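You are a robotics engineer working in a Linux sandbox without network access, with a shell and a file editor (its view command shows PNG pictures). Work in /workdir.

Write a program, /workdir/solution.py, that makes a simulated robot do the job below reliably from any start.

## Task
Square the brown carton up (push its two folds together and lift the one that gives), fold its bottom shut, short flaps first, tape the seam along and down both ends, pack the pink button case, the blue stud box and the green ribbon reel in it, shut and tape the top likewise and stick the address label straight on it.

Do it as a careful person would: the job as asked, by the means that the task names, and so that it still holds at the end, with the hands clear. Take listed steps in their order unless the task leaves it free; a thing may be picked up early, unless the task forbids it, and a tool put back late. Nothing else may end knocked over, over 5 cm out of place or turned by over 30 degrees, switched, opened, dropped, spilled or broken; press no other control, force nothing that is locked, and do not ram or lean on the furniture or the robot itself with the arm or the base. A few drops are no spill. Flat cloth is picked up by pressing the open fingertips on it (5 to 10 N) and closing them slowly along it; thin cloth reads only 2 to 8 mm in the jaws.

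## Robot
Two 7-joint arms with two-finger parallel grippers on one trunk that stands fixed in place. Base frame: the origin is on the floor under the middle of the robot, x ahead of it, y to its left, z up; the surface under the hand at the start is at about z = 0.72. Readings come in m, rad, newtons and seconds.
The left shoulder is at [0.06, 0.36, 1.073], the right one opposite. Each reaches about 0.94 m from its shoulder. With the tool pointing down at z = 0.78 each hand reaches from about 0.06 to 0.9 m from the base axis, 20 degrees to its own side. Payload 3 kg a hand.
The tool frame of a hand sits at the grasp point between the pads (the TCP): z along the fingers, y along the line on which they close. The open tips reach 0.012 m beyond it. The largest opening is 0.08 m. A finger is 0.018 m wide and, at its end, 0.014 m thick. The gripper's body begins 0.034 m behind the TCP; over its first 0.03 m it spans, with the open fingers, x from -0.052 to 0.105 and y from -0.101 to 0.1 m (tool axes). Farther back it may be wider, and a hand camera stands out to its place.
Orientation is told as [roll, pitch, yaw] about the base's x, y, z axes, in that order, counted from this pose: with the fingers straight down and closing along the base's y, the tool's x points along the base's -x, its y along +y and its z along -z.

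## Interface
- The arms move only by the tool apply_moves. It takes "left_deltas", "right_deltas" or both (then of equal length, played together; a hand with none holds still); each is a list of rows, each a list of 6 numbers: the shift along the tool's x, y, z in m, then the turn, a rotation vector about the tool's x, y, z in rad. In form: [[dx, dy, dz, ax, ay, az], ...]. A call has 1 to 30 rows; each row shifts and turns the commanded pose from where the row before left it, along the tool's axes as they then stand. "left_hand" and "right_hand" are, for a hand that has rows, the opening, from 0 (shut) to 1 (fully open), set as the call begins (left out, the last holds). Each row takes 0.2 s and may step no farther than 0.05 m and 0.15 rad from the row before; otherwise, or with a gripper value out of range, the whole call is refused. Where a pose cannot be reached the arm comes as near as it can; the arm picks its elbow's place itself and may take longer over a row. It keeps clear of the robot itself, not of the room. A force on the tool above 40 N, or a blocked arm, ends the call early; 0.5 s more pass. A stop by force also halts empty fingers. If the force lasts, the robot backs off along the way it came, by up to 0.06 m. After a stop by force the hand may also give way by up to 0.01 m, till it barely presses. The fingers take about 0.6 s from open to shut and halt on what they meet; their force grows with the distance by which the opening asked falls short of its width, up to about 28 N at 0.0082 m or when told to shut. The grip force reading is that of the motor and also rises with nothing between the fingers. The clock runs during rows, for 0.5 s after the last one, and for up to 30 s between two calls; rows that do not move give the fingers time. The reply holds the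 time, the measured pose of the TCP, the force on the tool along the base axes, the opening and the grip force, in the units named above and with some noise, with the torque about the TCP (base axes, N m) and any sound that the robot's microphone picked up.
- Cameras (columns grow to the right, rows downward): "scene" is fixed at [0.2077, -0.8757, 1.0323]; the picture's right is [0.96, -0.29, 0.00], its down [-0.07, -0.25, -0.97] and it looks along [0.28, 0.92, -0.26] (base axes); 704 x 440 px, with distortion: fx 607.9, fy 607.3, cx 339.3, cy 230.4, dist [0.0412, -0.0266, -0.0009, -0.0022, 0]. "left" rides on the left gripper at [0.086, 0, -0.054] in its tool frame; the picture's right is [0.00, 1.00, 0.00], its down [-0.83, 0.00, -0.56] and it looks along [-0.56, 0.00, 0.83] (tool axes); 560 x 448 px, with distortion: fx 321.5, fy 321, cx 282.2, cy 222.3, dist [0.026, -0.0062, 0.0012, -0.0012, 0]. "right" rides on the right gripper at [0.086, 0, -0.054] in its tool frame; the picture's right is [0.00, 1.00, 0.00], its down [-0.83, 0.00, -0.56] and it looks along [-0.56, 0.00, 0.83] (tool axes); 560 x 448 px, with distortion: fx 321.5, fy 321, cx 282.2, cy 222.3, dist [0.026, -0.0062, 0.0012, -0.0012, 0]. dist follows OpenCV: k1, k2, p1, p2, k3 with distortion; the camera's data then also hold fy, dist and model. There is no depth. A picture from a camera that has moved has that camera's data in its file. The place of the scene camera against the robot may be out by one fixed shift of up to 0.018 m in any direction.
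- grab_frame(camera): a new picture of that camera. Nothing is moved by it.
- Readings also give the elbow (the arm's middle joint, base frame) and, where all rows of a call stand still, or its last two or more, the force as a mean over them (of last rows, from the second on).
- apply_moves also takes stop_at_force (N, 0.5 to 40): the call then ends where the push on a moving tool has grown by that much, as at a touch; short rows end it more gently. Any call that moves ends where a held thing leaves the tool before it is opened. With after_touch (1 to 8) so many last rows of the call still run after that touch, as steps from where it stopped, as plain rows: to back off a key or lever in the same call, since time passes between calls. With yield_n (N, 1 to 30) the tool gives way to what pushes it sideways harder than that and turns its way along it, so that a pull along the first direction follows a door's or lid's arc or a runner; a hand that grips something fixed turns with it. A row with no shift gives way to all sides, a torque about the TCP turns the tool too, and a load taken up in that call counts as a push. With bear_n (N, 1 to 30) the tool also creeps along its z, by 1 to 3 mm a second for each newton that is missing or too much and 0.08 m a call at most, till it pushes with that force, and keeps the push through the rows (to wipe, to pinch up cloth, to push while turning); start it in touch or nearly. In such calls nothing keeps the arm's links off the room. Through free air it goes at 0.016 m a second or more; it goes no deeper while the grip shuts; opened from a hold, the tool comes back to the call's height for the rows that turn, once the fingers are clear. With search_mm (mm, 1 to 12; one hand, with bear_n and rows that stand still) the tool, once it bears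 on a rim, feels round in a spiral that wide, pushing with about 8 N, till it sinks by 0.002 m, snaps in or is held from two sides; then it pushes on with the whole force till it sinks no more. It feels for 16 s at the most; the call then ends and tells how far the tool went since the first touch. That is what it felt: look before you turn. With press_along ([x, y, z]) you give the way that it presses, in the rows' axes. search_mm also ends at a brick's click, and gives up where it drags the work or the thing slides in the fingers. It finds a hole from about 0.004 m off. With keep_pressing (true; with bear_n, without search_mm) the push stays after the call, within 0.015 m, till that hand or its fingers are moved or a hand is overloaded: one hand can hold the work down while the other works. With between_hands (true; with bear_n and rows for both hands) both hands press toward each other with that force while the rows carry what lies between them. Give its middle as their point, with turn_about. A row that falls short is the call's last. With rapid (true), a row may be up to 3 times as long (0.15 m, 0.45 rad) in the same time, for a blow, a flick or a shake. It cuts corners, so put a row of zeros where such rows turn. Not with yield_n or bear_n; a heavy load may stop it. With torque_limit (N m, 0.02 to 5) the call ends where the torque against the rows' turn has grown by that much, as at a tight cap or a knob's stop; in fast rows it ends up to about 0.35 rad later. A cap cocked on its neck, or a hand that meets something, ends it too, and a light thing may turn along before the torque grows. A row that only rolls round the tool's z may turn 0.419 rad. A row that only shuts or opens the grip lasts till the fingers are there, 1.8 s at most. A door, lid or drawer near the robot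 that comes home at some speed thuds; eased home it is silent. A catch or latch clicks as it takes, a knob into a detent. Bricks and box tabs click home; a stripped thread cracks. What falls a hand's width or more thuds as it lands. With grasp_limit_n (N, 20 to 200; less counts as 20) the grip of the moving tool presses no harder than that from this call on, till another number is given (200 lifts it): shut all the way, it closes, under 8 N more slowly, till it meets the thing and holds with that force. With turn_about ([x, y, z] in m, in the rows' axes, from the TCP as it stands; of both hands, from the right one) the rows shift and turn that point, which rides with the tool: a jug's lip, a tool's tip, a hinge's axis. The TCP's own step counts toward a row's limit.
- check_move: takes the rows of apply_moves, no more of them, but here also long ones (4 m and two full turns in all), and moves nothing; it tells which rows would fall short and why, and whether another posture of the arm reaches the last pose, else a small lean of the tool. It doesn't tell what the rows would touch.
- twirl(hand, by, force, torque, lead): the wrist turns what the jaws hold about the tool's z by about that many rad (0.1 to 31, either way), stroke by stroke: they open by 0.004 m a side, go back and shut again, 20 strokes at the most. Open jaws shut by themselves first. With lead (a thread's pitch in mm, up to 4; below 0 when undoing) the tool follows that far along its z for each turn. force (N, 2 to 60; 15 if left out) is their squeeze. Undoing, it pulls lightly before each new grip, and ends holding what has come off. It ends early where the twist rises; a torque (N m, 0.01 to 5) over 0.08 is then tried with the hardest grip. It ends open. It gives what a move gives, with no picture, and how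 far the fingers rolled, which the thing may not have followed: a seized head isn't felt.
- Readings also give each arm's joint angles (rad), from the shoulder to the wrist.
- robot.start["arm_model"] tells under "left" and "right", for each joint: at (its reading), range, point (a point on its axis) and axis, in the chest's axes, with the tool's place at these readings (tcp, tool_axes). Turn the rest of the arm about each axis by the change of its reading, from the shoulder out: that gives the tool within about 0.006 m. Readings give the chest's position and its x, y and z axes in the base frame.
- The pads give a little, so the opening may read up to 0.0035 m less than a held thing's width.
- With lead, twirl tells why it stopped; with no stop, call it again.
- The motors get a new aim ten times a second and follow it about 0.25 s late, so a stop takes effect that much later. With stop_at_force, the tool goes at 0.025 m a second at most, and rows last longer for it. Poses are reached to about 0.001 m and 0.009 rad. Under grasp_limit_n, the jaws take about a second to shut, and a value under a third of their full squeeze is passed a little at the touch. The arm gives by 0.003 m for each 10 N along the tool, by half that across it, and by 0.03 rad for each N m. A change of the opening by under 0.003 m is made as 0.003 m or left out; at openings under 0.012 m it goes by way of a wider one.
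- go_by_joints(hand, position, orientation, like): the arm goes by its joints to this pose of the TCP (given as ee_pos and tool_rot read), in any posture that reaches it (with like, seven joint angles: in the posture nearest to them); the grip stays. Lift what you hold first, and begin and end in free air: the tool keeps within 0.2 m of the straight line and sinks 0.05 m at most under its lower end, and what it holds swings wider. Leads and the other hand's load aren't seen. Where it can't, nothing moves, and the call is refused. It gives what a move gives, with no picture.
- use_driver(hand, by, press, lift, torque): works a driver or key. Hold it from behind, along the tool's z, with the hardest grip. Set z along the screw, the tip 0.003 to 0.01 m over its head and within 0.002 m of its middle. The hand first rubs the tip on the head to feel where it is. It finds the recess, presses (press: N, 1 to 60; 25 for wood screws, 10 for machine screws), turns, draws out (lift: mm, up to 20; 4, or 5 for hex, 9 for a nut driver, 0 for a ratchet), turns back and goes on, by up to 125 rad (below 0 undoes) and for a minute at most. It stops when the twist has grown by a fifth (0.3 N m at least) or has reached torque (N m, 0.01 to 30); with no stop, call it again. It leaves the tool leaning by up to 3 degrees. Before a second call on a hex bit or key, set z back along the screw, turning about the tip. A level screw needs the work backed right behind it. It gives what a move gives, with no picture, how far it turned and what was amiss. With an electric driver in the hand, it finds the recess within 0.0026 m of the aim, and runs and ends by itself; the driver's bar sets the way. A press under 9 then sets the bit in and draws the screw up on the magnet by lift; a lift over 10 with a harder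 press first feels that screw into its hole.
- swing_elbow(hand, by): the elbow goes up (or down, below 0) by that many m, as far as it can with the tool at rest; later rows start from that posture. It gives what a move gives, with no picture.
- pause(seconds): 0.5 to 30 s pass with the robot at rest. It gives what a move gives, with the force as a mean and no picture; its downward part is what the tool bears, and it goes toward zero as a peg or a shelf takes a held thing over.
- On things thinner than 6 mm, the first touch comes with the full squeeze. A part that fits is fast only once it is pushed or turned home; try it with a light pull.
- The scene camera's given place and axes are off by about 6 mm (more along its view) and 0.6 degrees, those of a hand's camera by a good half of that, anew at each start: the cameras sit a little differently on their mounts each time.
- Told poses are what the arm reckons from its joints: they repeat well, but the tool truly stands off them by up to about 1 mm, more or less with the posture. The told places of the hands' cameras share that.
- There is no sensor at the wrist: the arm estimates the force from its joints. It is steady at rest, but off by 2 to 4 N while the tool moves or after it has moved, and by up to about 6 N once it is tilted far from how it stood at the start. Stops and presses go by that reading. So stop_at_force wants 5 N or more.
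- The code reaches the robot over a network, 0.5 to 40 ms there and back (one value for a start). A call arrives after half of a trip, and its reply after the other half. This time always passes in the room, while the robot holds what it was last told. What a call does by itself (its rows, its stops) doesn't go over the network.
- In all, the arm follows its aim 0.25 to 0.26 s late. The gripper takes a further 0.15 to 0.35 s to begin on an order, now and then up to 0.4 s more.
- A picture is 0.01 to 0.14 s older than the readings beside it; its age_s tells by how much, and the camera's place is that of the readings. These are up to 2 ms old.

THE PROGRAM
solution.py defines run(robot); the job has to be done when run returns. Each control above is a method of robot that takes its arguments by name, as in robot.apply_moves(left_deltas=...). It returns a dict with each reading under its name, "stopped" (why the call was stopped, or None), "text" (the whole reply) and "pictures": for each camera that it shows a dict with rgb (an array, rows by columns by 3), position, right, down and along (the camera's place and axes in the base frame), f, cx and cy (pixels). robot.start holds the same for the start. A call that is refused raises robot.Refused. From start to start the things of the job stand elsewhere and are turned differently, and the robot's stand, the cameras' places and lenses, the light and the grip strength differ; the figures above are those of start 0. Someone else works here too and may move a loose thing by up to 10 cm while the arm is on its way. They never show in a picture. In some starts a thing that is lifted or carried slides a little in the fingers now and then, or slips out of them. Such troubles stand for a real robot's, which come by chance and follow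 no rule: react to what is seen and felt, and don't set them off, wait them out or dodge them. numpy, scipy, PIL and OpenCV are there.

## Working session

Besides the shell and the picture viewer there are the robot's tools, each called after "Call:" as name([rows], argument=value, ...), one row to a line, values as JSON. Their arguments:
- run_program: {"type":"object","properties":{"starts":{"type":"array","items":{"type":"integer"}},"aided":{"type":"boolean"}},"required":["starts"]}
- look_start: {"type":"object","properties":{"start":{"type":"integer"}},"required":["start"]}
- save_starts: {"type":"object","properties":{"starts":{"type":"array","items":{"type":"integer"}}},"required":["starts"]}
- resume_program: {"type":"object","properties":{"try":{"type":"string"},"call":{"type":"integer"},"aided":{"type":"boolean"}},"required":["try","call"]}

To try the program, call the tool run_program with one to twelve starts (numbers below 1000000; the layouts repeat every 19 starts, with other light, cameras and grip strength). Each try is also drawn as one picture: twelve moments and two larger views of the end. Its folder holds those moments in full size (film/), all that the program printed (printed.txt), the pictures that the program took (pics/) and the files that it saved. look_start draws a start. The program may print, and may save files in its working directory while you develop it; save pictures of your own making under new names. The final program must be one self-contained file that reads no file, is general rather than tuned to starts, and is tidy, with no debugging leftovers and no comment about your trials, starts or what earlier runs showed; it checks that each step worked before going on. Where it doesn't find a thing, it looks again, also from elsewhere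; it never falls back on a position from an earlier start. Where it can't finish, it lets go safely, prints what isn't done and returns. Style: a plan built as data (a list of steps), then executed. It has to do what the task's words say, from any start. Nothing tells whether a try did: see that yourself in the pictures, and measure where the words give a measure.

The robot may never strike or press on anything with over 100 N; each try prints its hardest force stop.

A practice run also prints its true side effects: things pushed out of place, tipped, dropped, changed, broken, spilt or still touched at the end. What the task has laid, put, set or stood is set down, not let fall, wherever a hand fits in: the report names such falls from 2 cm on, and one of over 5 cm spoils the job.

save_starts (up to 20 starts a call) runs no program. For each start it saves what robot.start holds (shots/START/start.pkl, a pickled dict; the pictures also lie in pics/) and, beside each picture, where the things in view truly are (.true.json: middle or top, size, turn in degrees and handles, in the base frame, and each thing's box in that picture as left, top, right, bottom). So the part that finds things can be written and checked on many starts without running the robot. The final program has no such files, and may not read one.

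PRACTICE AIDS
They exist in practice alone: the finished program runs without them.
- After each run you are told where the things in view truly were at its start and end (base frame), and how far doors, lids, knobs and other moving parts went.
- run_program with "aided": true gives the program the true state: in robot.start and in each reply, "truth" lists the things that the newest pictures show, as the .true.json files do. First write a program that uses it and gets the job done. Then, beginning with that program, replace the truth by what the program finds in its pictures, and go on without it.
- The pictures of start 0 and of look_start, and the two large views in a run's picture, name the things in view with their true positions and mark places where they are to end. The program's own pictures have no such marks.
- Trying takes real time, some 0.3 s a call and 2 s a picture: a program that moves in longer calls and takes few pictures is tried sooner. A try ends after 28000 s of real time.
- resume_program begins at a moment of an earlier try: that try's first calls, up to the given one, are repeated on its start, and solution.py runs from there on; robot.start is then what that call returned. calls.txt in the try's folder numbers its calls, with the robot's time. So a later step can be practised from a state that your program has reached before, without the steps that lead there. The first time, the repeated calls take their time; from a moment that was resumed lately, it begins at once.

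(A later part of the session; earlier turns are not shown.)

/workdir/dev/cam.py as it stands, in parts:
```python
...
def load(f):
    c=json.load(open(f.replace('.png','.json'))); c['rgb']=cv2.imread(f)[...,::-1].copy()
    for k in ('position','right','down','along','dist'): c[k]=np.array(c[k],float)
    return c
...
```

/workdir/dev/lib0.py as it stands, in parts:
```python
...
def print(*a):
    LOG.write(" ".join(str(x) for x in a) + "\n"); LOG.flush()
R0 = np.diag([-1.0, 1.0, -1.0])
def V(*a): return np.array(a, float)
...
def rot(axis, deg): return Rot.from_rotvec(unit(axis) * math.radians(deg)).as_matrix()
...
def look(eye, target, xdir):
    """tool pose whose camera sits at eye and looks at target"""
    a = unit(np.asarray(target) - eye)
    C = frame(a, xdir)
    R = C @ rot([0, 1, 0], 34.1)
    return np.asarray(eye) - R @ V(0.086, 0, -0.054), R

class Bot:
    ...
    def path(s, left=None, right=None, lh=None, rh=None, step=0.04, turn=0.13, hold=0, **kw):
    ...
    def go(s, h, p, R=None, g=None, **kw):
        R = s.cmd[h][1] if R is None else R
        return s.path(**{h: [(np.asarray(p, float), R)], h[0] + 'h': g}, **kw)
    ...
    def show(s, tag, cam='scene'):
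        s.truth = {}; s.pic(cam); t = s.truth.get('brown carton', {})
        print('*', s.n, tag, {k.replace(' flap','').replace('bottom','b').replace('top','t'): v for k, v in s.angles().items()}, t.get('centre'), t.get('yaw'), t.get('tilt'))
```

View /tmp/a.png

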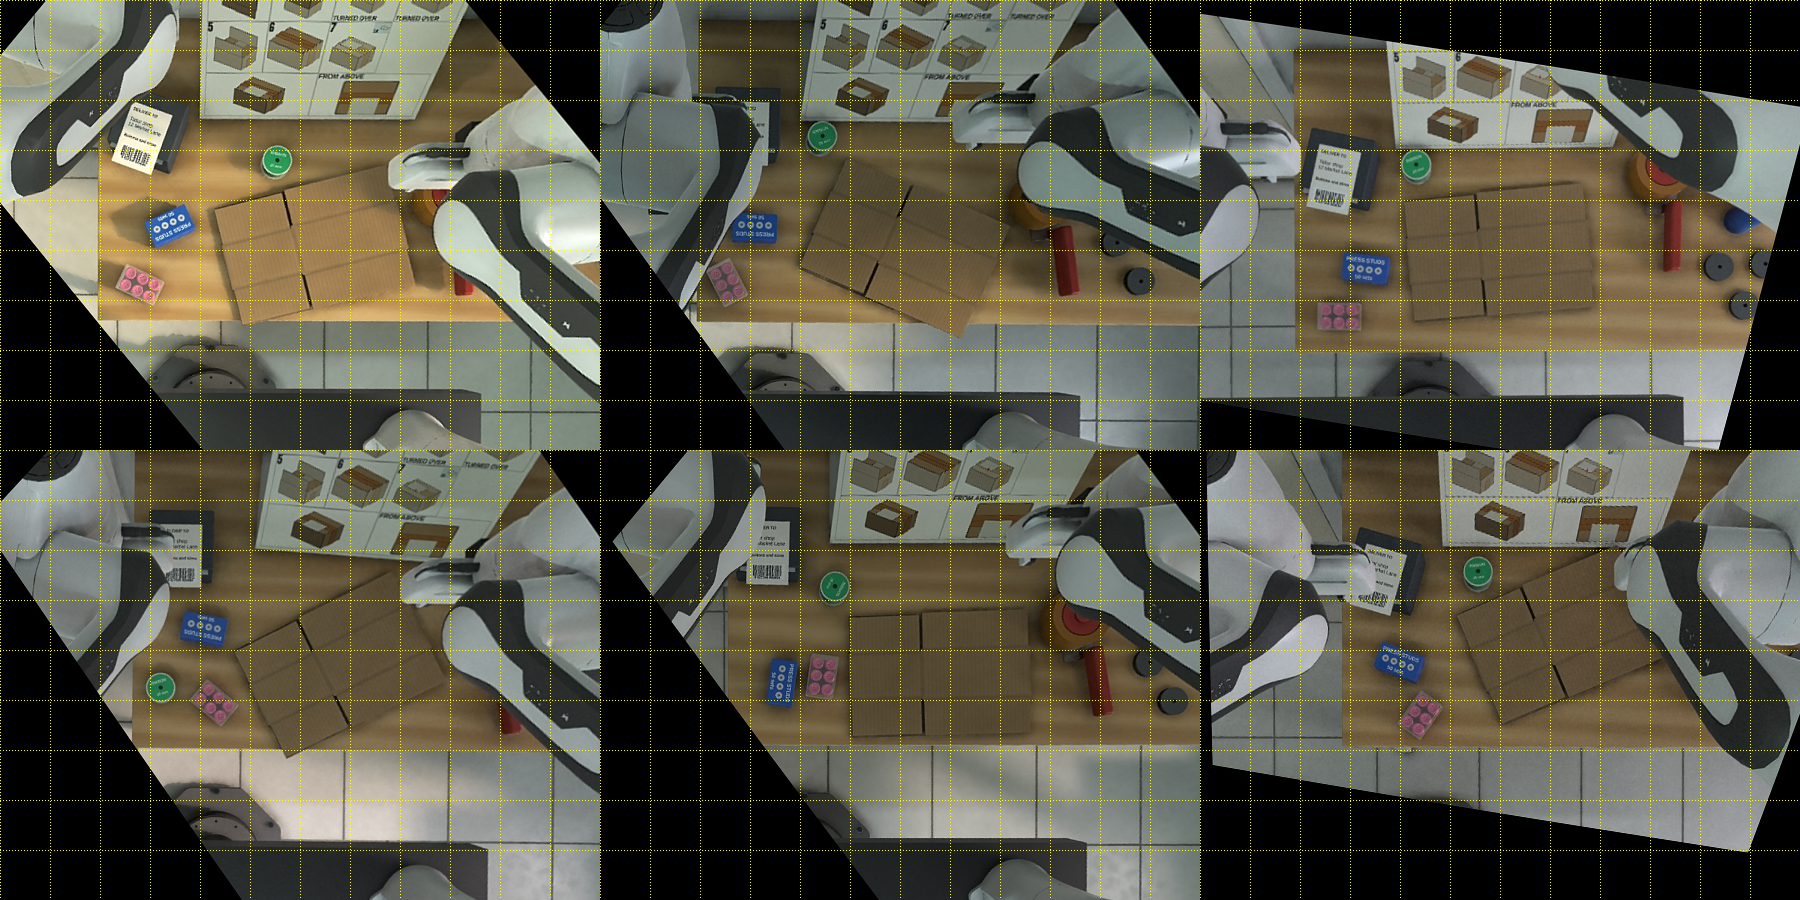

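```bash
cd /workdir; ls; ls dev runs; cat dev/lib0.py; cat dev/cam.py; cat dev/e4.py
```

```text
dev
pics
runs
shots
solution.py
start0
dev:
cam.py
e1.py
e2.py
e3.py
e4.py
last.sh
lib0.py
mont.py

runs:
002_start6
003_start6
004_start8
005_start8
006_start8
007_start8
008_start8
009_start8
010_start8
011_start8
import math, time, json, pickle
import numpy as np
import cv2
from scipy.spatial.transform import Rotation as Rot
np.set_printoptions(precision=4, suppress=True, linewidth=160)
LOG = open("log.txt", "w")
def print(*a):
    LOG.write(" ".join(str(x) for x in a) + "\n"); LOG.flush()
R0 = np.diag([-1.0, 1.0, -1.0])
def V(*a): return np.array(a, float)
def unit(v):
    v = np.asarray(v, float); return v / np.linalg.norm(v)
def rot(axis, deg): return Rot.from_rotvec(unit(axis) * math.radians(deg)).as_matrix()
def rpy(r, p, y): return Rot.from_euler('xyz', [r, p, y], degrees=True).as_matrix() @ R0
def frame(z, x):
    z = unit(z); x = unit(np.asarray(x, float) - z * np.dot(x, z))
    return np.column_stack([x, np.cross(z, x), z])
def look(eye, target, xdir):
    """tool pose whose camera sits at eye and looks at target"""
    a = unit(np.asarray(target) - eye)
    C = frame(a, xdir)
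    R = C @ rot([0, 1, 0], 34.1)
    return np.asarray(eye) - R @ V(0.086, 0, -0.054), R

class Bot:
    def __init__(s, robot):
        s.r = robot; s.last = robot.start; s.n = 0
        s.cmd = {h: s.pose(h) for h in ('left', 'right')}
        s.truth = {}
    def pose(s, h):
        return np.array(s.last[h + '_ee_pos'], float), Rot.from_euler('xyz', s.last[h + '_tool_rot']).as_matrix() @ R0
    def force(s, h): return np.array(s.last[h + '_wrist_force'])
    def note(s, rep):
        s.last = rep; s.n += 1
        for t in rep.get('truth', []) or []: s.truth[t['name']] = t
        return rep
    def path(s, left=None, right=None, lh=None, rh=None, step=0.04, turn=0.13, hold=0, **kw):
        ways = {h: w for h, w in (('left', left), ('right', right)) if w is not None}
        n = max(len(w) for w in ways.values())
        cur = {h: s.cmd[h] for h in ways}
        seq = {h: [] for h in ways}
        for i in range(n):
            tg = {h: w[min(i, len(w) - 1)] for h, w in ways.items()}
            k = 1
            for h in ways:
                k = max(k, math.ceil(np.linalg.norm(tg[h][0] - cur[h][0]) / step - 1e-6), math.ceil(Rot.from_matrix(cur[h][1].T @ tg[h][1]).magnitude() / turn - 1e-6))
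            for h in ways:
                rv = Rot.from_matrix(cur[h][1].T @ tg[h][1]).as_rotvec()
                for j in range(1, k + 1):
                    seq[h].append((cur[h][0] + (tg[h][0] - cur[h][0]) * j / k, cur[h][1] @ Rot.from_rotvec(rv * j / k).as_matrix()))
                cur[h] = tg[h]
        for h in ways: seq[h] += [seq[h][-1]] * hold
        N = len(next(iter(seq.values())))
        for a in range(0, N, 30):
            args = dict(kw)
            for h in ways:
                rows = []; p, R = s.cmd[h]
                for q, Q in seq[h][a:a + 30]:
                    rows.append([float(v) for v in np.r_[R.T @ (q - p), Rot.from_matrix(R.T @ Q).as_rotvec()]]); p, R = q, Q
                args[h + '_deltas'] = rows; s.cmd[h] = (p, R)
            if lh is not None and 'left' in ways: args['left_hand'] = lh
            if rh is not None and 'right' in ways: args['right_hand'] = rh
            rep = s.note(s.r.apply_moves(**args))
            if rep['stopped'] or 'bear_n' in kw or 'yield_n' in kw:
                for h in ways: s.cmd[h] = s.pose(h)
            if rep['stopped']:
                print('  STOP', s.n, rep['stopped']); break
        for h in ways:
            p, R = s.pose(h)
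            e = p - s.cmd[h][0]; ea = Rot.from_matrix(R.T @ s.cmd[h][1]).magnitude()
            print(f"  [{s.n}] {h[0]} p={p} e={np.round(e*1000,1)} {math.degrees(ea):.1f}d F={s.force(h)} g={rep[h+'_finger_gap']} q={np.round(rep[h+'_joint angles'],2)}")
        return rep
    def go(s, h, p, R=None, g=None, **kw):
        R = s.cmd[h][1] if R is None else R
        return s.path(**{h: [(np.asarray(p, float), R)], h[0] + 'h': g}, **kw)
    def grip(s, h, g, n=4, **kw):
        return s.path(**{h: [s.cmd[h]], h[0] + 'h': g}, hold=n - 1, **kw)
    def joints(s, h, p, R, like=None):
        a = dict(hand=h, position=[float(v) for v in p], orientation=[float(v) for v in Rot.from_matrix(R @ R0.T).as_euler('xyz')])
        if like is not None: a['like'] = [float(v) for v in like]
        rep = s.note(s.r.go_by_joints(**a)); s.cmd[h] = s.pose(h)
        print(f"  [{s.n}] t={rep['t']:.1f} J {h} p={s.pose(h)[0]} q={rep[h+'_joint angles']} {rep['stopped']}")
        return rep
    def pic(s, cam):
        rep = s.note(s.r.grab_frame(camera=cam)); return rep['pictures'][cam]
    def angles(s):
        return {n[13:]: t['now'] for n, t in sorted(s.truth.items()) if n.startswith('brown') and 'now' in t}
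    def show(s, tag, cam='scene'):
        s.truth = {}; s.pic(cam); t = s.truth.get('brown carton', {})
        print('*', s.n, tag, {k.replace(' flap','').replace('bottom','b').replace('top','t'): v for k, v in s.angles().items()}, t.get('centre'), t.get('yaw'), t.get('tilt'))
import json, cv2, numpy as np
def load(f):
    c=json.load(open(f.replace('.png','.json'))); c['rgb']=cv2.imread(f)[...,::-1].copy()
    for k in ('position','right','down','along','dist'): c[k]=np.array(c[k],float)
    return c
def project(c,P):
    d=np.asarray(P,float)-c['position']
    z=d@c['along']; x=d@c['right']/z; y=d@c['down']/z
    k1,k2,p1,p2,k3=c['dist']; r2=x*x+y*y; s=1+r2*(k1+r2*(k2+r2*k3))
    return np.stack([c['f']*(x*s+2*p1*x*y+p2*(r2+2*x*x))+c['cx'],c['fy']*(y*s+p1*(r2+2*y*y)+2*p2*x*y)+c['cy']],-1)
def ray(c,uv):
    K=np.array([[c['f'],0,c['cx']],[0,c['fy'],c['cy']],[0,0,1]])
    q=cv2.undistortPoints(np.asarray(uv,float).reshape(-1,1,2),K,c['dist']).reshape(-1,2)
    return q[:,:1]*c['right']+q[:,1:]*c['down']+c['along']
def onz(c,uv,z):
    r=ray(c,uv); return c['position']+r*((z-c['position'][2])/r[:,2:])
def tri(cs,uvs):
    A=np.zeros((3,3));b=np.zeros(3)
    for c,uv in zip(cs,uvs):
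        r=ray(c,uv)[0]; r/=np.linalg.norm(r); M=np.eye(3)-np.outer(r,r); A+=M; b+=M@c['position']
    return np.linalg.solve(A,b)
def rect(c,o,u,v,w,h,res,grid=0.01):
    U,W=np.meshgrid(np.arange(int(w/res))*res,np.arange(int(h/res))*res)
    P=np.array(o)+U[...,None]*np.array(u)+W[...,None]*np.array(v)
    m=project(c,P).astype(np.float32)
    im=cv2.remap(c['rgb'][...,::-1].copy(),m[...,0],m[...,1],cv2.INTER_CUBIC)
    if grid:
        g=int(round(grid/res)); im[::g,::3]=(0,255,255); im[::3,::g]=(0,255,255)
    return im
def run(robot):
    b = Bot(robot)
    gp = V(-0.182, 0.033, 0); Rt = R0.copy()     # tool pose in the gun frame
    def tool(o, R): return o + R @ gp, R @ Rt
    def upright(beta): return rot([0, 1, 0], beta) @ rot([1, 0, 0], 90)
    def rep(tag):
        print('   ', tag, b.last['right_wrist_torque'], [l for l in b.last['text'].split('\n') if 'sound' in l or 'hear' in l])
        b.show(tag, 'left'); print('   ', b.truth.get('red tape gun')); print('   ', [n for n in b.truth if 'tape' in n])
    b.path(right=[tool(V(0.45, -0.12, 0.742), upright(50))], hold=2); rep('press')
    b.path(right=[tool(V(0.43, -0.12, 0.742), upright(50))], step=0.004); rep('drag')
    b.path(right=[tool(V(0.38, -0.12, 0.742), upright(50))], step=0.006); rep('drag')
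    b.path(right=[tool(V(0.38, -0.12, 0.742), upright(90))], turn=0.05); rep('tilt')
    b.path(right=[tool(V(0.36, -0.12, 0.742), upright(90))], step=0.004); rep('drag')
    b.path(right=[tool(V(0.36, -0.12, 0.78), upright(90))], step=0.004); rep('lift')
```

View /workdir/start0/pics/000_scene.png

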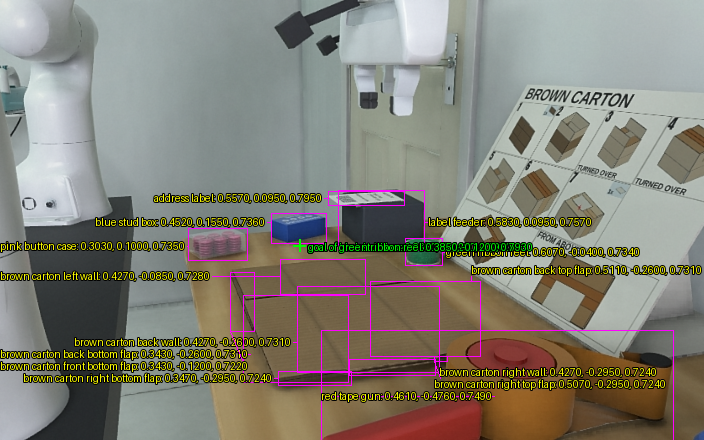

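```bash
cd /workdir; ls pics shots/8 shots/8/pics; cat dev/e1.py | head -60; echo ----; cat dev/e2.py; echo ----; cat dev/e3.py; python3 -c "
import json
t=json.load(open('shots/8/pics/000_scene.true.json'))
for x in (t if isinstance(t,list) else t.get('things',t)): print(x)
"
```

```text
pics:

shots/8:
pics
start.pkl

shots/8/pics:
000_left.json
000_left.png
000_left.true.json
000_right.json
000_right.png
000_right.true.json
000_scene.json
000_scene.png
000_scene.true.json
def run(robot):
    b = Bot(robot)
    import os; print(os.getcwd(), [m for m in dir(robot) if not m.startswith('_')])
    g = V(0.555, -0.458, 0.749)
    t0 = time.time()
    r = b.go('right', b.cmd['right'][0] + V(-0.1, -0.1, 0)); print(r['text'], list(r), list(r['pictures']), time.time() - t0)
    views = [(g + V(-0.02, 0, 0.26), g + V(0, 0, 0), V(-1, 0, 0)),
             (g + V(0.07, 0, 0.19), g + V(0.08, 0, 0), V(-1, 0, 0)),
             (g + V(-0.04, 0.02, 0.19), g + V(-0.0, 0.02, 0), V(-1, 0, 0)),
             (g + V(0.04, 0.19, 0.13), g + V(0.05, 0, 0), V(0, 1, 0)),
             (g + V(0.04, 0.19, 0.09), g + V(0.05, 0, 0), V(0, 1, 0)),
             (g + V(-0.08, 0.17, 0.11), g + V(0.03, 0, 0), V(-0.5, 1, 0)),
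             ]
    for eye, tg, xd in views:
        p, R = look(eye, tg, xd)
        print(p)
        b.go('right', p, R); b.pic('right')
    print(b.last['text'])
    b.go('right', V(0.45, -0.3, 1.0), rpy(0, 0, 0))
    p, R = look(V(0.50, -0.16, 1.02), V(0.743, -0.16, 0.853), V(-1, 0, -1))
    print(p, R)
    b.go('right', V(0.43, -0.16, 0.97), rpy(0, -25, 0)); b.pic('right')
    b.go('left', V(0.45, 0.16, 0.9), rpy(0, 0, 0)); b.pic('left')
    b.go('left', V(0.45, 0.16, 0.80), rpy(0, -20, 0)); b.pic('left')
    b.pic('scene')
----
def run(robot):
    b = Bot(robot)
    c = V(0.363, -0.041, 0.72); Rc = rot([0, 0, 1], 2.2)
    W = lambda a, u, z: c + Rc @ V(a, u, z)
    def L(u, z, tilt):
        R = Rc @ rot([1, 0, 0], -tilt) @ rpy(0, 0, -90)
        return W(0, u, z) - R @ V(-0.009, 0, 0.012), R
    def Rr(u, z, tilt):
        R = Rc @ rot([1, 0, 0], tilt) @ rpy(0, 0, -90)
        return W(0, u, z) - R @ V(0.009, 0, 0.012), R
    def arc(a, r):
        t = math.radians(a); return Rr(-0.105 - r * math.cos(t), 0.0035 + r * math.sin(t), 20)
    for a, r in ((15, 0.138), (20, 0.140), (30, 0.141), (45, 0.141), (58, 0.141)):
        b.path(left=[L(0.107, 0.004, 8)], right=[arc(a, r)], step=0.004, hold=1)
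        b.show(a, 'right')
    b.path(right=[arc(50, 0.17)], step=0.02)
    b.show('released', 'right')
    b.note(robot.pause(seconds=5)); b.show('later', 'right')
    b.pic('left'); b.pic('scene')
----
def run(robot):
    b = Bot(robot)
    b.path(left=[(V(0.42, 0.1, 0.98), rpy(0, 0, 0))], right=[(V(0.42, -0.25, 0.98), rpy(0, 0, 0))], lh=0.3)
    for eye, tg, xd, RL in [(V(0.42, -0.05, 1.0), V(0.42, 0.06, 0.93), V(0, 0, 1), None),]:
        pass
    # left hand points down, right camera looks at it from the side
    b.go('left', V(0.42, 0.05, 0.95), rpy(0, 0, -90))
    p, R = look(V(0.42, -0.08, 0.955), V(0.42, 0.05, 0.955), V(0, 0, -1))
    b.go('right', V(0.42, -0.25, 0.98), R); print(p)
    b.go('right', p, R); b.pic('right')
    b.go('left', V(0.42, 0.07, 0.95), rpy(0, 0, -90))
    b.go('right', p + V(0, -0.08, 0), R); b.pic('right')
    b.go('left', V(0.42, 0.07, 0.95), rpy(0, 0, -45)); b.pic('right')
    b.go('left', V(0.42, 0.07, 0.95), rpy(0, 0, 0)); b.pic('right')
    b.go('right', p + V(0, -0.2, 0), R); b.pic('right')
    b.go('left', V(0.42, 0.07, 0.95), rpy(0, 0, -90)); b.pic('right')
{'name': 'brown carton', 'centre': [0.363, -0.041, 0.722], 'size': [0.21, 0.096, 0.004], 'yaw': -88.0, 'tilt': 0, 'foot_top_z': [0.72, 0.723], 'box': [405, 275, 505, 330]}
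{'name': 'pink button case', 'centre': [0.306, 0.15, 0.735], 'size': [0.08, 0.052, 0.03], 'yaw': 86.0, 'tilt': 0, 'foot_top_z': [0.72, 0.75], 'box': [406, 327, 473, 392]}
{'name': 'brown carton inside', 'top': [0.321, -0.042, 0.793], 'size': [0.198, 0.128], 'yaw': -88.0}
{'name': 'blue stud box', 'centre': [0.434, 0.137, 0.736], 'size': [0.085, 0.05, 0.032], 'yaw': -11.0, 'tilt': 0, 'foot_top_z': [0.72, 0.752], 'box': [332, 286, 398, 346]}
{'name': 'green ribbon reel', 'centre': [0.577, -0.101, 0.734], 'size': [0.056, 0.056, 0.028], 'yaw': -7.0, 'tilt': 0, 'foot_top_z': [0.72, 0.748], 'box': [359, 202, 390, 231]}
{'name': 'address label', 'centre': [0.553, 0.198, 0.795], 'size': [0.076, 0.114, 0.0], 'yaw': -106.0, 'tilt': 0, 'foot_top_z': [0.794, 0.796], 'box': [228, 245, 317, 304]}
{'name': 'label feeder', 'centre': [0.578, 0.191, 0.757], 'size': [0.12, 0.118, 0.075], 'yaw': -106.0, 'tilt': 0, 'foot_top_z': [0.72, 0.795], 'box': [206, 235, 316, 338]}
{'name': 'brown carton back top flap', 'centre': [0.452, -0.177, 0.731], 'handles': [[0.479, -0.176, 0.731]], 'moves': 'turns', 'axis': [-0.04, 1.0, 0.0], 'pivot': [0.416, -0.179, 0.731], 'now': 0.0, 'shut_open': [90.0, 0.0], 'box': [411, 193, 496, 255]}
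{'name': 'leaflet', 'centre': [0.743, -0.11, 0.853], 'size': [0.42, 0.193, 0.265], 'yaw': -90.0, 'tilt': 0, 'foot_top_z': [0.72, 0.985], 'box': [192, 31, 404, 247]}
{'name': 'brown carton back wall', 'centre': [0.368, -0.181, 0.731], 'moves': 'turns', 'axis': [-1.0, -0.04, 0.0], 'pivot': [0.372, -0.286, 0.729], 'now': 178.0, 'shut_open': [90.0, 0.0], 'box': [448, 203, 548, 275]}
{'name': 'brown carton front top flap', 'centre': [0.447, -0.038, 0.722], 'handles': [[0.474, -0.037, 0.722]], 'moves': 'turns', 'axis': [0.04, -1.0, 0.0], 'pivot': [0.411, -0.039, 0.722], 'now': 0.0, 'shut_open': [90.0, 0.0], 'box': [368, 243, 448, 303]}
{'name': 'brown carton left top flap', 'centre': [0.441, -0.003, 0.728], 'handles': [[0.469, -0.002, 0.728]], 'moves': 'turns', 'axis': [-0.04, 1.0, -0.03], 'pivot': [0.406, -0.004, 0.728], 'now': 0.0, 'shut_open': [90.0, 0.0], 'box': [369, 243, 449, 302]}
{'name': 'red tape gun', 'centre': [0.467, -0.401, 0.749], 'size': [0.307, 0.125, 0.058], 'yaw': 3.0, 'tilt': 0, 'foot_top_z': [0.72, 0.778], 'handles': [[0.375, -0.423, 0.749]], 'box': [442, 128, 583, 190]}
{'name': 'brown carton left wall', 'centre': [0.362, -0.006, 0.728], 'moves': 'turns', 'axis': [-1.0, -0.04, 0.0], 'pivot': [0.364, -0.076, 0.729], 'now': 2.0, 'shut_open': [90.0, 0.0], 'box': [408, 256, 501, 326]}
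{'name': 'brown carton back bottom flap', 'centre': [0.285, -0.184, 0.731], 'handles': [[0.259, -0.219, 0.731]], 'moves': 'turns', 'axis': [0.04, -1.0, 0.0], 'pivot': [0.32, -0.182, 0.731], 'now': 0.0, 'shut_open': [90.0, 0.0], 'box': [505, 218, 588, 291]}
{'name': 'brown carton front bottom flap', 'centre': [0.279, -0.044, 0.722], 'handles': [[0.251, -0.011, 0.722]], 'moves': 'turns', 'axis': [-0.04, 1.0, 0.0], 'pivot': [0.315, -0.043, 0.722], 'now': 0.0, 'shut_open': [90.0, 0.0], 'box': [467, 273, 562, 347]}
```

```bash
cd /workdir; cut -c1-200 runs/010_start8/calls.txt; cut -c1-220 runs/010_start8/log.txt; echo; cut -c1-200 runs/011_start8/calls.txt; cut -c1-250 runs/011_start8/log.txt
```

```text
1 2.7 s apply_moves
2 4.2 s pause
3 4.2 s grab_frame
4 5.5 s apply_moves
5 7.6 s apply_moves
6 7.7 s grab_frame
7 10.2 s apply_moves
8 11.7 s pause
9 11.7 s grab_frame
10 13.2 s apply_moves
11 16.5 s apply_moves
12 16.5 s grab_frame
13 18.0 s pause
14 21.1 s apply_moves
15 21.2 s grab_frame
16 22.6 s apply_moves
17 22.6 s grab_frame
18 24.2 s apply_moves
19 24.2 s grab_frame
  [1] r p=[ 0.427  -0.4209  0.8287] e=[-0.5 -0.3 -0.3] 0.0d F=[ 0.9 -0.3  0.7] g=0.048 q=[ 0.06  0.06 -0.21  2.81  0.05  0.27 -0.25]
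t: 4.2
left_ee_pos: [0.6186, 0.3242, 0.997]
left_tool_rot: [0.0, -0.002, 0.0]
left_wrist_force: [0.5, -0.1, 0.1]
left_mean force: [0.55, -0.06, 0.11]
left_wrist_torque: [0.02, 0.08, -0.01]
left_finger_gap: 0.08
left_gripper_force: 0.2
left_joint angles: [0.077, 0.117, -0.014, 2.121, 0.002, 0.901, 0.063]
left_elbow: [0.1788, 0.352, 1.377]
right_ee_pos: [0.4271, -0.4207, 0.8289]
right_tool_rot: [0.0, 0.0, 0.052]
right_wrist_force: [0.8, -0.3, 0.8]
right_mean force: [0.81, -0.34, 0.73]
right_wrist_torque: [-0.01, -0.05, -0.05]
right_finger_gap: 0.048
right_gripper_force: 0.1
right_joint angles: [0.058, 0.061, -0.209, 2.808, 0.049, 0.272, -0.251]
right_elbow: [0.161, -0.371, 1.383]
chest position: [0.0, -0.0, 1.0727]
chest axes: [[1.0, 0.0, 0.0], [0.0, 1.0, 0.0], [0.0, 0.0, 1.0]]
  [4] r p=[ 0.4277 -0.4203  0.7486] e=[ 0.2  0.3 -0.4] 0.0d F=[ 1.7 -0.4  1.5] g=0.048 q=[-0.08  0.38 -0.02  2.74  0.26  0.03 -0.41]
  [5] r p=[ 0.427  -0.4209  0.7487] e=[-0.5 -0.3 -0.3] 0.0d F=[0.3 0.4 1.5] g=0.0218 q=[-0.08  0.37 -0.02  2.74  0.26  0.03 -0.41]
  [7] r p=[ 0.4274 -0.4208  0.8493] e=[-0.1 -0.2  0.3] 0.3d F=[-0.1 -0.1 -5.1] g=0.0218 q=[ 0.07 -0.02 -0.23  2.81 -0.    0.35 -0.22]
t: 11.7
left_ee_pos: [0.6187, 0.3241, 0.997]
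left_tool_rot: [0.0, -0.002, 0.0]
left_wrist_force: [2.3, -1.5, -0.9]
left_mean force: [2.28, -1.53, -0.93]
left_wrist_torque: [0.19, 0.26, 0.08]
left_finger_gap: 0.08
left_gripper_force: 0.0
left_joint angles: [0.077, 0.117, -0.014, 2.122, 0.002, 0.901, 0.063]
left_elbow: [0.1788, 0.352, 1.377]
right_ee_pos: [0.4274, -0.4208, 0.8491]
right_tool_rot: [0.004, 0.002, 0.052]
right_wrist_force: [-0.1, 0.0, -5.1]
right_mean force: [-0.03, -0.01, -5.05]
right_wrist_torque: [-0.12, 0.03, 0.03]
right_finger_gap: 0.0218
right_gripper_force: 30.3
right_joint angles: [0.068, -0.014, -0.234, 2.813, 0.0, 0.344, -0.218]
right_elbow: [0.1368, -0.3739, 1.39]
chest position: [0.0001, -0.0001, 1.0727]
chest axes: [[1.0, 0.0, -0.0001], [0.0, 1.0, 0.0001], [0.0001, -0.0001, 1.0]]
{'name': 'red tape gun', 'centre': [0.467, -0.401, 0.849], 'size': [0.307, 0.125, 0.058], 'yaw': 3.0, 'tilt': 0, 'foot_top_z': [0.82, 0.879], 'handles': [[0.375, -0.423, 0.849]]}
  [10] r p=[ 0.45   -0.3002  1.    ] e=[ 0.  -0.2  0. ] 0.3d F=[ 0.1 -0.6 -3.3] g=0.0218 q=[ 0.22 -0.37 -0.07  2.66 -0.03  0.86  0.12]
  [11] r p=[ 0.4684 -0.12    1.0106] e=[ 0.1  0.  -0. ] 0.2d F=[ 2.5  2.3 -1.1] g=0.0218 q=[ 0.39  0.08 -0.3   2.55  1.66  1.55 -0.19]
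{'name': 'red tape gun', 'centre': [0.508, -0.12, 0.99], 'size': [0.307, 0.125, 0.058], 'yaw': 0.0, 'tilt': 90, 'foot_top_z': [0.832, 1.148], 'handles': [[0.434, -0.12, 1.05]]}
t: 18.0
left_ee_pos: [0.6187, 0.3243, 0.997]
left_tool_rot: [0.0, -0.002, 0.0]
left_wrist_force: [1.9, -3.1, -0.7]
left_mean force: [1.81, -3.08, -0.79]
left_wrist_torque: [0.3, 0.26, 0.02]
left_finger_gap: 0.08
left_gripper_force: 0.1
left_joint angles: [0.077, 0.117, -0.014, 2.122, 0.002, 0.901, 0.063]
left_elbow: [0.1788, 0.352, 1.377]
right_ee_pos: [0.4684, -0.12, 1.0104]
right_tool_rot: [1.571, 0.869, -0.003]
right_wrist_force: [2.7, 2.4, -1.1]
right_mean force: [2.71, 2.44, -1.08]
right_wrist_torque: [-0.23, -0.03, 0.05]
right_finger_gap: 0.0218
right_gripper_force: 29.6
right_joint angles: [0.391, 0.08, -0.302, 2.553, 1.662, 1.546, -0.19]
right_elbow: [0.165, -0.343, 1.3821]
chest position: [0.0001, -0.0, 1.0727]
chest axes: [[1.0, 0.0, -0.0001], [0.0, 1.0, 0.0], [0.0001, 0.0, 1.0]]
  [14] l p=[0.4197 0.0484 0.8663] e=[-0.3 -0.2  0.2] 0.4d F=[-0.5 -2.  -0.6] g=0.08 q=[ 0.32  0.16  0.36  2.52  1.44  0.42 -2.25]
{'name': 'red tape gun', 'centre': [0.508, -0.12, 0.99], 'size': [0.307, 0.125, 0.058], 'yaw': 0.0, 'tilt': 90, 'foot_top_z': [0.832, 1.147], 'handles': [[0.434, -0.121, 1.05]]}
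  [16] r p=[ 0.3586 -0.1203  0.9208] e=[ 0.3 -0.3  0.2] 0.1d F=[ 3.   2.1 -0.9] g=0.0218 q=[ 0.39  0.18 -0.27  2.79  1.7   1.6  -0.52]
  STOP 18 stopped in row 1 (right hand): the force on the tool changed by as much as was asked; the commanded pose now lies on the row's line, as far along as the tool got
  [18] r p=[ 0.359  -0.1194  0.9054] e=[0. 0. 0.] 0.0d F=[3.7 2.2 0.1] g=0.0218 q=[ 0.38  0.24 -0.26  2.77  1.71  1.61 -0.56]
t: 24.2
left_ee_pos: [0.42, 0.0489, 0.8663]
left_tool_rot: [0.002, -0.616, -1.573]
left_wrist_force: [-0.4, -1.2, -0.1]
left_wrist_torque: [0.28, -0.04, 0.06]
left_finger_gap: 0.08
left_gripper_force: 0.1
left_joint angles: [0.321, 0.161, 0.363, 2.525, 1.442, 0.419, -2.246]
left_elbow: [0.1711, 0.2921, 1.3729]
right_ee_pos: [0.359, -0.1194, 0.9054]
right_tool_rot: [1.572, 0.869, 0.003]
right_wrist_force: [3.7, 2.2, 0.1]
right_wrist_torque: [-0.19, -0.12, 0.35]
right_finger_gap: 0.0218
right_gripper_force: 30.0
right_joint angles: [0.384, 0.244, -0.258, 2.768, 1.71, 1.614, -0.557]
right_elbow: [0.2098, -0.3219, 1.3602]
right joints allow a turn about the tool's z of: [2.618, -2.967]
chest position: [-0.0001, -0.0001, 1.0727]
chest axes: [[1.0, 0.0, 0.0001], [0.0, 1.0, 0.0001], [-0.0001, -0.0001, 1.0]]
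stopped in row 1 (right hand): the force on the tool changed by as much as was asked; the commanded pose now lies on the row's line, as far along as the tool got

1 2.7 s apply_moves
2 4.2 s pause
3 4.2 s grab_frame
4 5.5 s apply_moves
5 7.6 s apply_moves
6 7.7 s grab_frame
7 10.2 s apply_moves
8 11.7 s pause
9 11.7 s grab_frame
10 13.2 s apply_moves
11 16.5 s apply_moves
12 16.5 s grab_frame
13 18.0 s pause
14 21.1 s apply_moves
15 21.2 s grab_frame
16 22.6 s apply_moves
17 22.6 s grab_frame
18 24.2 s apply_moves
19 25.3 s apply_moves
20 25.3 s grab_frame
21 26.8 s apply_moves
22 26.8 s grab_frame
23 29.1 s apply_moves
24 29.1 s grab_frame
25 32.5 s apply_moves
26 32.5 s grab_frame
27 34.0 s apply_moves
28 34.0 s grab_frame
29 36.5 s apply_moves
30 36.5 s grab_frame
  [1] r p=[ 0.3583 -0.1198  0.9042] e=[0.  0.2 1.6] 0.8d F=[3.  1.8 5.9] g=0.0218 q=[ 0.38  0.25 -0.26  2.77  1.71  1.62 -0.57]
    press [-0.23, -0.55, 0.33] []
* 2 press {'back b': 0.0, 'back t': 0.6, 'back wall': 178.0, 'front b': 0.0, 'front t': 0.0, 'left b': 0.0, 'left t': 0.0, 'left wall': 2.0} [0.363, -0.041, 0.722] -88.0 0
    {'name': 'red tape gun', 'centre': [0.398, -0.12, 0.884], 'size': [0.307, 0.125, 0.058], 'yaw': 1.0, 'tilt': 90, 'foot_top_z': [0.727, 1.041], 'handles': [[0.324, -0.121, 0.943]]}
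    ['red tape gun']
  [3] r p=[ 0.3377 -0.1205  0.9039] e=[-0.6 -0.5  1.3] 0.9d F=[4.9 2.8 5.1] g=0.0218 q=[ 0.39  0.22 -0.25  2.82  1.71  1.61 -0.6 ]
    drag [-0.4, -0.54, 0.36] []
* 4 drag {'back b': 0.0, 'back t': 0.5, 'back wall': 178.0, 'front b': 0.0, 'front t': 0.0, 'left b': 0.0, 'left t': 0.0, 'left wall': 2.0} [0.363, -0.041, 0.722] -88.0 0
    {'name': 'red tape gun', 'centre': [0.377, -0.121, 0.884], 'size': [0.307, 0.125, 0.058], 'yaw': 0.0, 'tilt': 90, 'foot_top_z': [0.727, 1.041], 'handles': [[0.303, -0.121, 0.943]]}
    ['red tape gun']
  [5] r p=[ 0.2877 -0.1201  0.904 ] e=[-0.6 -0.1  1.4] 0.9d F=[3.7 3.2 5.8] g=0.0218 q=[ 0.39  0.16 -0.24  2.95  1.73  1.6  -0.67]
    drag [-0.4, -0.72, 0.34] []
* 6 drag {'back b': 0.0, 'back t': 0.5, 'back wall': 178.0, 'front b': 0.0, 'front t': 0.0, 'left b': 0.0, 'left t': 0.0, 'left wall': 2.0} [0.363, -0.041, 0.722] -88.0 0
    {'name': 'red tape gun', 'centre': [0.328, -0.12, 0.884], 'size': [0.307, 0.125, 0.058], 'yaw': 0.0, 'tilt': 90, 'foot_top_z': [0.727, 1.041], 'handles': [[0.253, -0.121, 0.943]]}
    ['red tape gun']
  [7] r p=[ 0.4122 -0.1209  0.9236] e=[-0.8 -0.9 -0.4] 0.4d F=[2.5 3.8 3. ] g=0.0222 q=[ 0.34  0.25 -0.24  2.65  1.69  1.6   0.26]
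    tilt [-0.37, -0.07, 0.23] []
* 8 tilt {'back b': 0.0, 'back t': 0.3, 'back wall': 178.0, 'front b': 0.0, 'front t': 0.2, 'left b': 0.0, 'left t': 0.0, 'left wall': 2.0} [0.363, -0.041, 0.722] -88.0 0
    {'name': 'red tape gun', 'centre': [0.428, -0.121, 0.884], 'size': [0.307, 0.125, 0.058], 'yaw': -172.0, 'tilt': 90, 'foot_top_z': [0.729, 1.04], 'handles': [[0.413, -0.121, 0.978]]}
    ['red tape gun']
  [9] r p=[ 0.3924 -0.1208  0.9241] e=[-0.6 -0.8  0.1] 0.5d F=[3.4 3.6 3.5] g=0.0218 q=[ 0.34  0.22 -0.23  2.7   1.7   1.6   0.24]
    drag [-0.23, -0.04, 0.17] []
* 10 drag {'back b': 0.0, 'back t': 0.3, 'back wall': 178.0, 'front b': 0.0, 'front t': 0.2, 'left b': 0.0, 'left t': 0.0, 'left wall': 2.0} [0.363, -0.041, 0.722] -88.0 0
    {'name': 'red tape gun', 'centre': [0.409, -0.121, 0.885], 'size': [0.307, 0.125, 0.058], 'yaw': -176.0, 'tilt': 90, 'foot_top_z': [0.731, 1.039], 'handles': [[0.393, -0.121, 0.979]]}
    ['red tape gun']
  [11] r p=[ 0.3923 -0.1202  0.9612] e=[-0.7 -0.2 -0.8] 0.2d F=[ 2.6  2.8 -1.5] g=0.0218 q=[ 0.34  0.07 -0.23  2.74  1.68  1.55  0.33]
    lift [-0.33, -0.11, 0.17] []
* 12 lift {'back b': 0.0, 'back t': 0.3, 'back wall': 178.0, 'front b': 0.0, 'front t': 0.2, 'left b': 0.0, 'left t': 0.0, 'left wall': 2.0} [0.363, -0.041, 0.722] -88.0 0
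    {'name': 'red tape gun', 'centre': [0.409, -0.121, 0.922], 'size': [0.307, 0.125, 0.058], 'yaw': -167.0, 'tilt': 90, 'foot_top_z': [0.768, 1.076], 'handles': [[0.392, -0.121, 1.016]]}
    ['red tape gun']
```

```bash
cd /workdir/dev; cat > e5.py <<'EOF'
def run(robot):
    b = Bot(robot)
    gp = V(-0.182, 0.033, 0); Rt = R0.copy()     # tool pose in the gun frame
    def tool(o, R): return o + R @ gp, R @ Rt
    def upright(beta): return rot([0,0,1],2.2) @ rot([0, 1, 0], beta) @ rot([1, 0, 0], 90)
    def rep(tag):
        print('   ', tag, b.last['right_wrist_torque'], [l for l in b.last['text'].split('\n') if 'sound' in l or 'hear' in l])
        b.show(tag, 'left'); print('   ', [n for n in b.truth if 'tape' in n])
    Y = lambda x: -0.006 + (x - 0.362) * 0.038
    p, R = look(V(0.38, 0.22, 0.92), V(0.38, 0, 0.73), V(0, 1, -1))
    b.go('left', V(0.45, 0.25, 1.0), R); b.go('left', p, R)
    b.path(right=[tool(V(0.375, Y(0.375), 0.79), upright(80))], hold=2); rep('over')
    b.path(right=[tool(V(0.375, Y(0.375), 0.75), upright(80))], hold=2)
    b.path(right=[tool(V(0.375, Y(0.375), 0.7395), upright(80))], step=0.004, hold=4); rep('press')
    b.path(right=[tool(V(0.35, Y(0.35), 0.7395), upright(80))], step=0.004); rep('drag')
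    b.path(right=[tool(V(0.30, Y(0.30), 0.7395), upright(80))], step=0.004); rep('drag')
    b.path(right=[tool(V(0.30, Y(0.30), 0.78), upright(80))], step=0.004); rep('lift')
EOF
cat lib0.py e5.py > ../solution.py
```

```text
(no output)
```

Call:
resume_program(try="010_start8", call=12, aided=true)

```text
start 8: the program ran to its end; ended at 34 s after 13 calls; force stops 0; side effects: tape gun is still touched; picture: runs/012_start8/film.png
truly, at the start (base frame, m): brown carton middle [0.363, -0.041, 0.722], turned -88.0 degrees; pink button case middle [0.306, 0.15, 0.735], turned 86.0 degrees; brown carton inside top [0.321, -0.042, 0.793], turned -88.0 degrees; blue stud box middle [0.434, 0.137, 0.736], turned -11.0 degrees; green ribbon reel middle [0.577, -0.101, 0.734], turned -7.0 degrees; address label middle [0.553, 0.198, 0.795], turned -106.0 degrees; label feeder middle [0.578, 0.191, 0.757], turned -106.0 degrees; brown carton back top flap middle [0.452, -0.177, 0.731], turned to 0.0 degrees (shut 90.0, open 0.0); leaflet middle [0.743, -0.11, 0.853], turned -90.0 degrees; brown carton back wall middle [0.368, -0.181, 0.731], turned to 178.0 degrees (shut 90.0, open 0.0); brown carton front top flap middle [0.447, -0.038, 0.722], turned to 0.0 degrees (shut 90.0, open 0.0); brown carton left top flap middle [0.441, -0.003, 0.728], turned to 0.0 degrees (shut 90.0, open 0.0); red tape gun middle [0.467, -0.401, 0.749], turned 3.0 degrees; brown carton left wall middle [0.362, -0.006, 0.728], turned to 2.0 degrees (shut 90.0, open 0.0); brown carton back bottom flap middle [0.285, -0.184, 0.731], turned to 0.0 degrees (shut 90.0, open 0.0); brown carton front bottom flap middle [0.279, -0.044, 0.722], turned to 0.0 degrees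 (shut 90.0, open 0.0)
truly, at the end (base frame, m): brown carton middle [0.363, -0.041, 0.722], turned -88.0 degrees; pink button case middle [0.306, 0.15, 0.735], turned 86.0 degrees; brown carton inside top [0.321, -0.042, 0.793], turned -88.0 degrees; blue stud box middle [0.434, 0.137, 0.736], turned -11.0 degrees; green ribbon reel middle [0.577, -0.101, 0.734], turned -7.0 degrees; address label middle [0.553, 0.198, 0.795], turned -106.0 degrees; red tape gun middle [0.324, -0.008, 0.927], turned 3.0 degrees; brown carton left wall middle [0.362, -0.006, 0.728], turned to 2.0 degrees (shut 90.0, open 0.0); brown carton left top flap middle [0.441, -0.003, 0.728], turned to 0.0 degrees (shut 90.0, open 0.0); brown carton left bottom flap middle [0.282, -0.009, 0.728], turned to 0.4 degrees (shut 90.0, open 0.0); brown carton front top flap middle [0.447, -0.038, 0.722], turned to 0.0 degrees (shut 90.0, open 0.0); brown carton front bottom flap middle [0.279, -0.044, 0.722], turned to 0.0 degrees (shut 90.0, open 0.0); label feeder middle [0.578, 0.191, 0.757], turned -106.0 degrees; brown carton back bottom flap middle [0.285, -0.184, 0.731], turned to 0.0 degrees (shut 90.0, open 0.0); brown carton back wall middle [0.368, -0.181, 0.731], turned to 178.0 degrees (shut 90.0, open 0.0); brown carton back top flap middle [0.452, -0.177, 0.731], turned to 0.0 degrees (shut 90.0, open 0.0)
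truly, parts that move: brown carton back top flap turns from 90 (shut) to 0 (open) degrees: 0 at the start, 0 to 0 on the way, 0 at the end; brown carton back wall turns from 90 (shut) to 0 (open) degrees: 178 at the start, 178 to 178 on the way, 178 at the end; brown carton front top flap turns from 90 (shut) to 0 (open) degrees: 0 at the start, 0 to 0 on the way, 0 at the end; brown carton left top flap turns from 90 (shut) to 0 (open) degrees: 0 at the start, 0 to 0 on the way, 0 at the end; brown carton left wall turns from 90 (shut) to 0 (open) degrees: 2 at the start, 2 to 2 on the way, 2 at the end; brown carton back bottom flap turns from 90 (shut) to 0 (open) degrees: 0 at the start, 0 to 0 on the way, 0 at the end; brown carton front bottom flap turns from 90 (shut) to 0 (open) degrees: 0 at the start, 0 to 0.1 on the way, 0 at the end; door lever turns from 0 (shut) to 40 (open) degrees: -0 at the start, -0 to -0 on the way, -0 at the end
```

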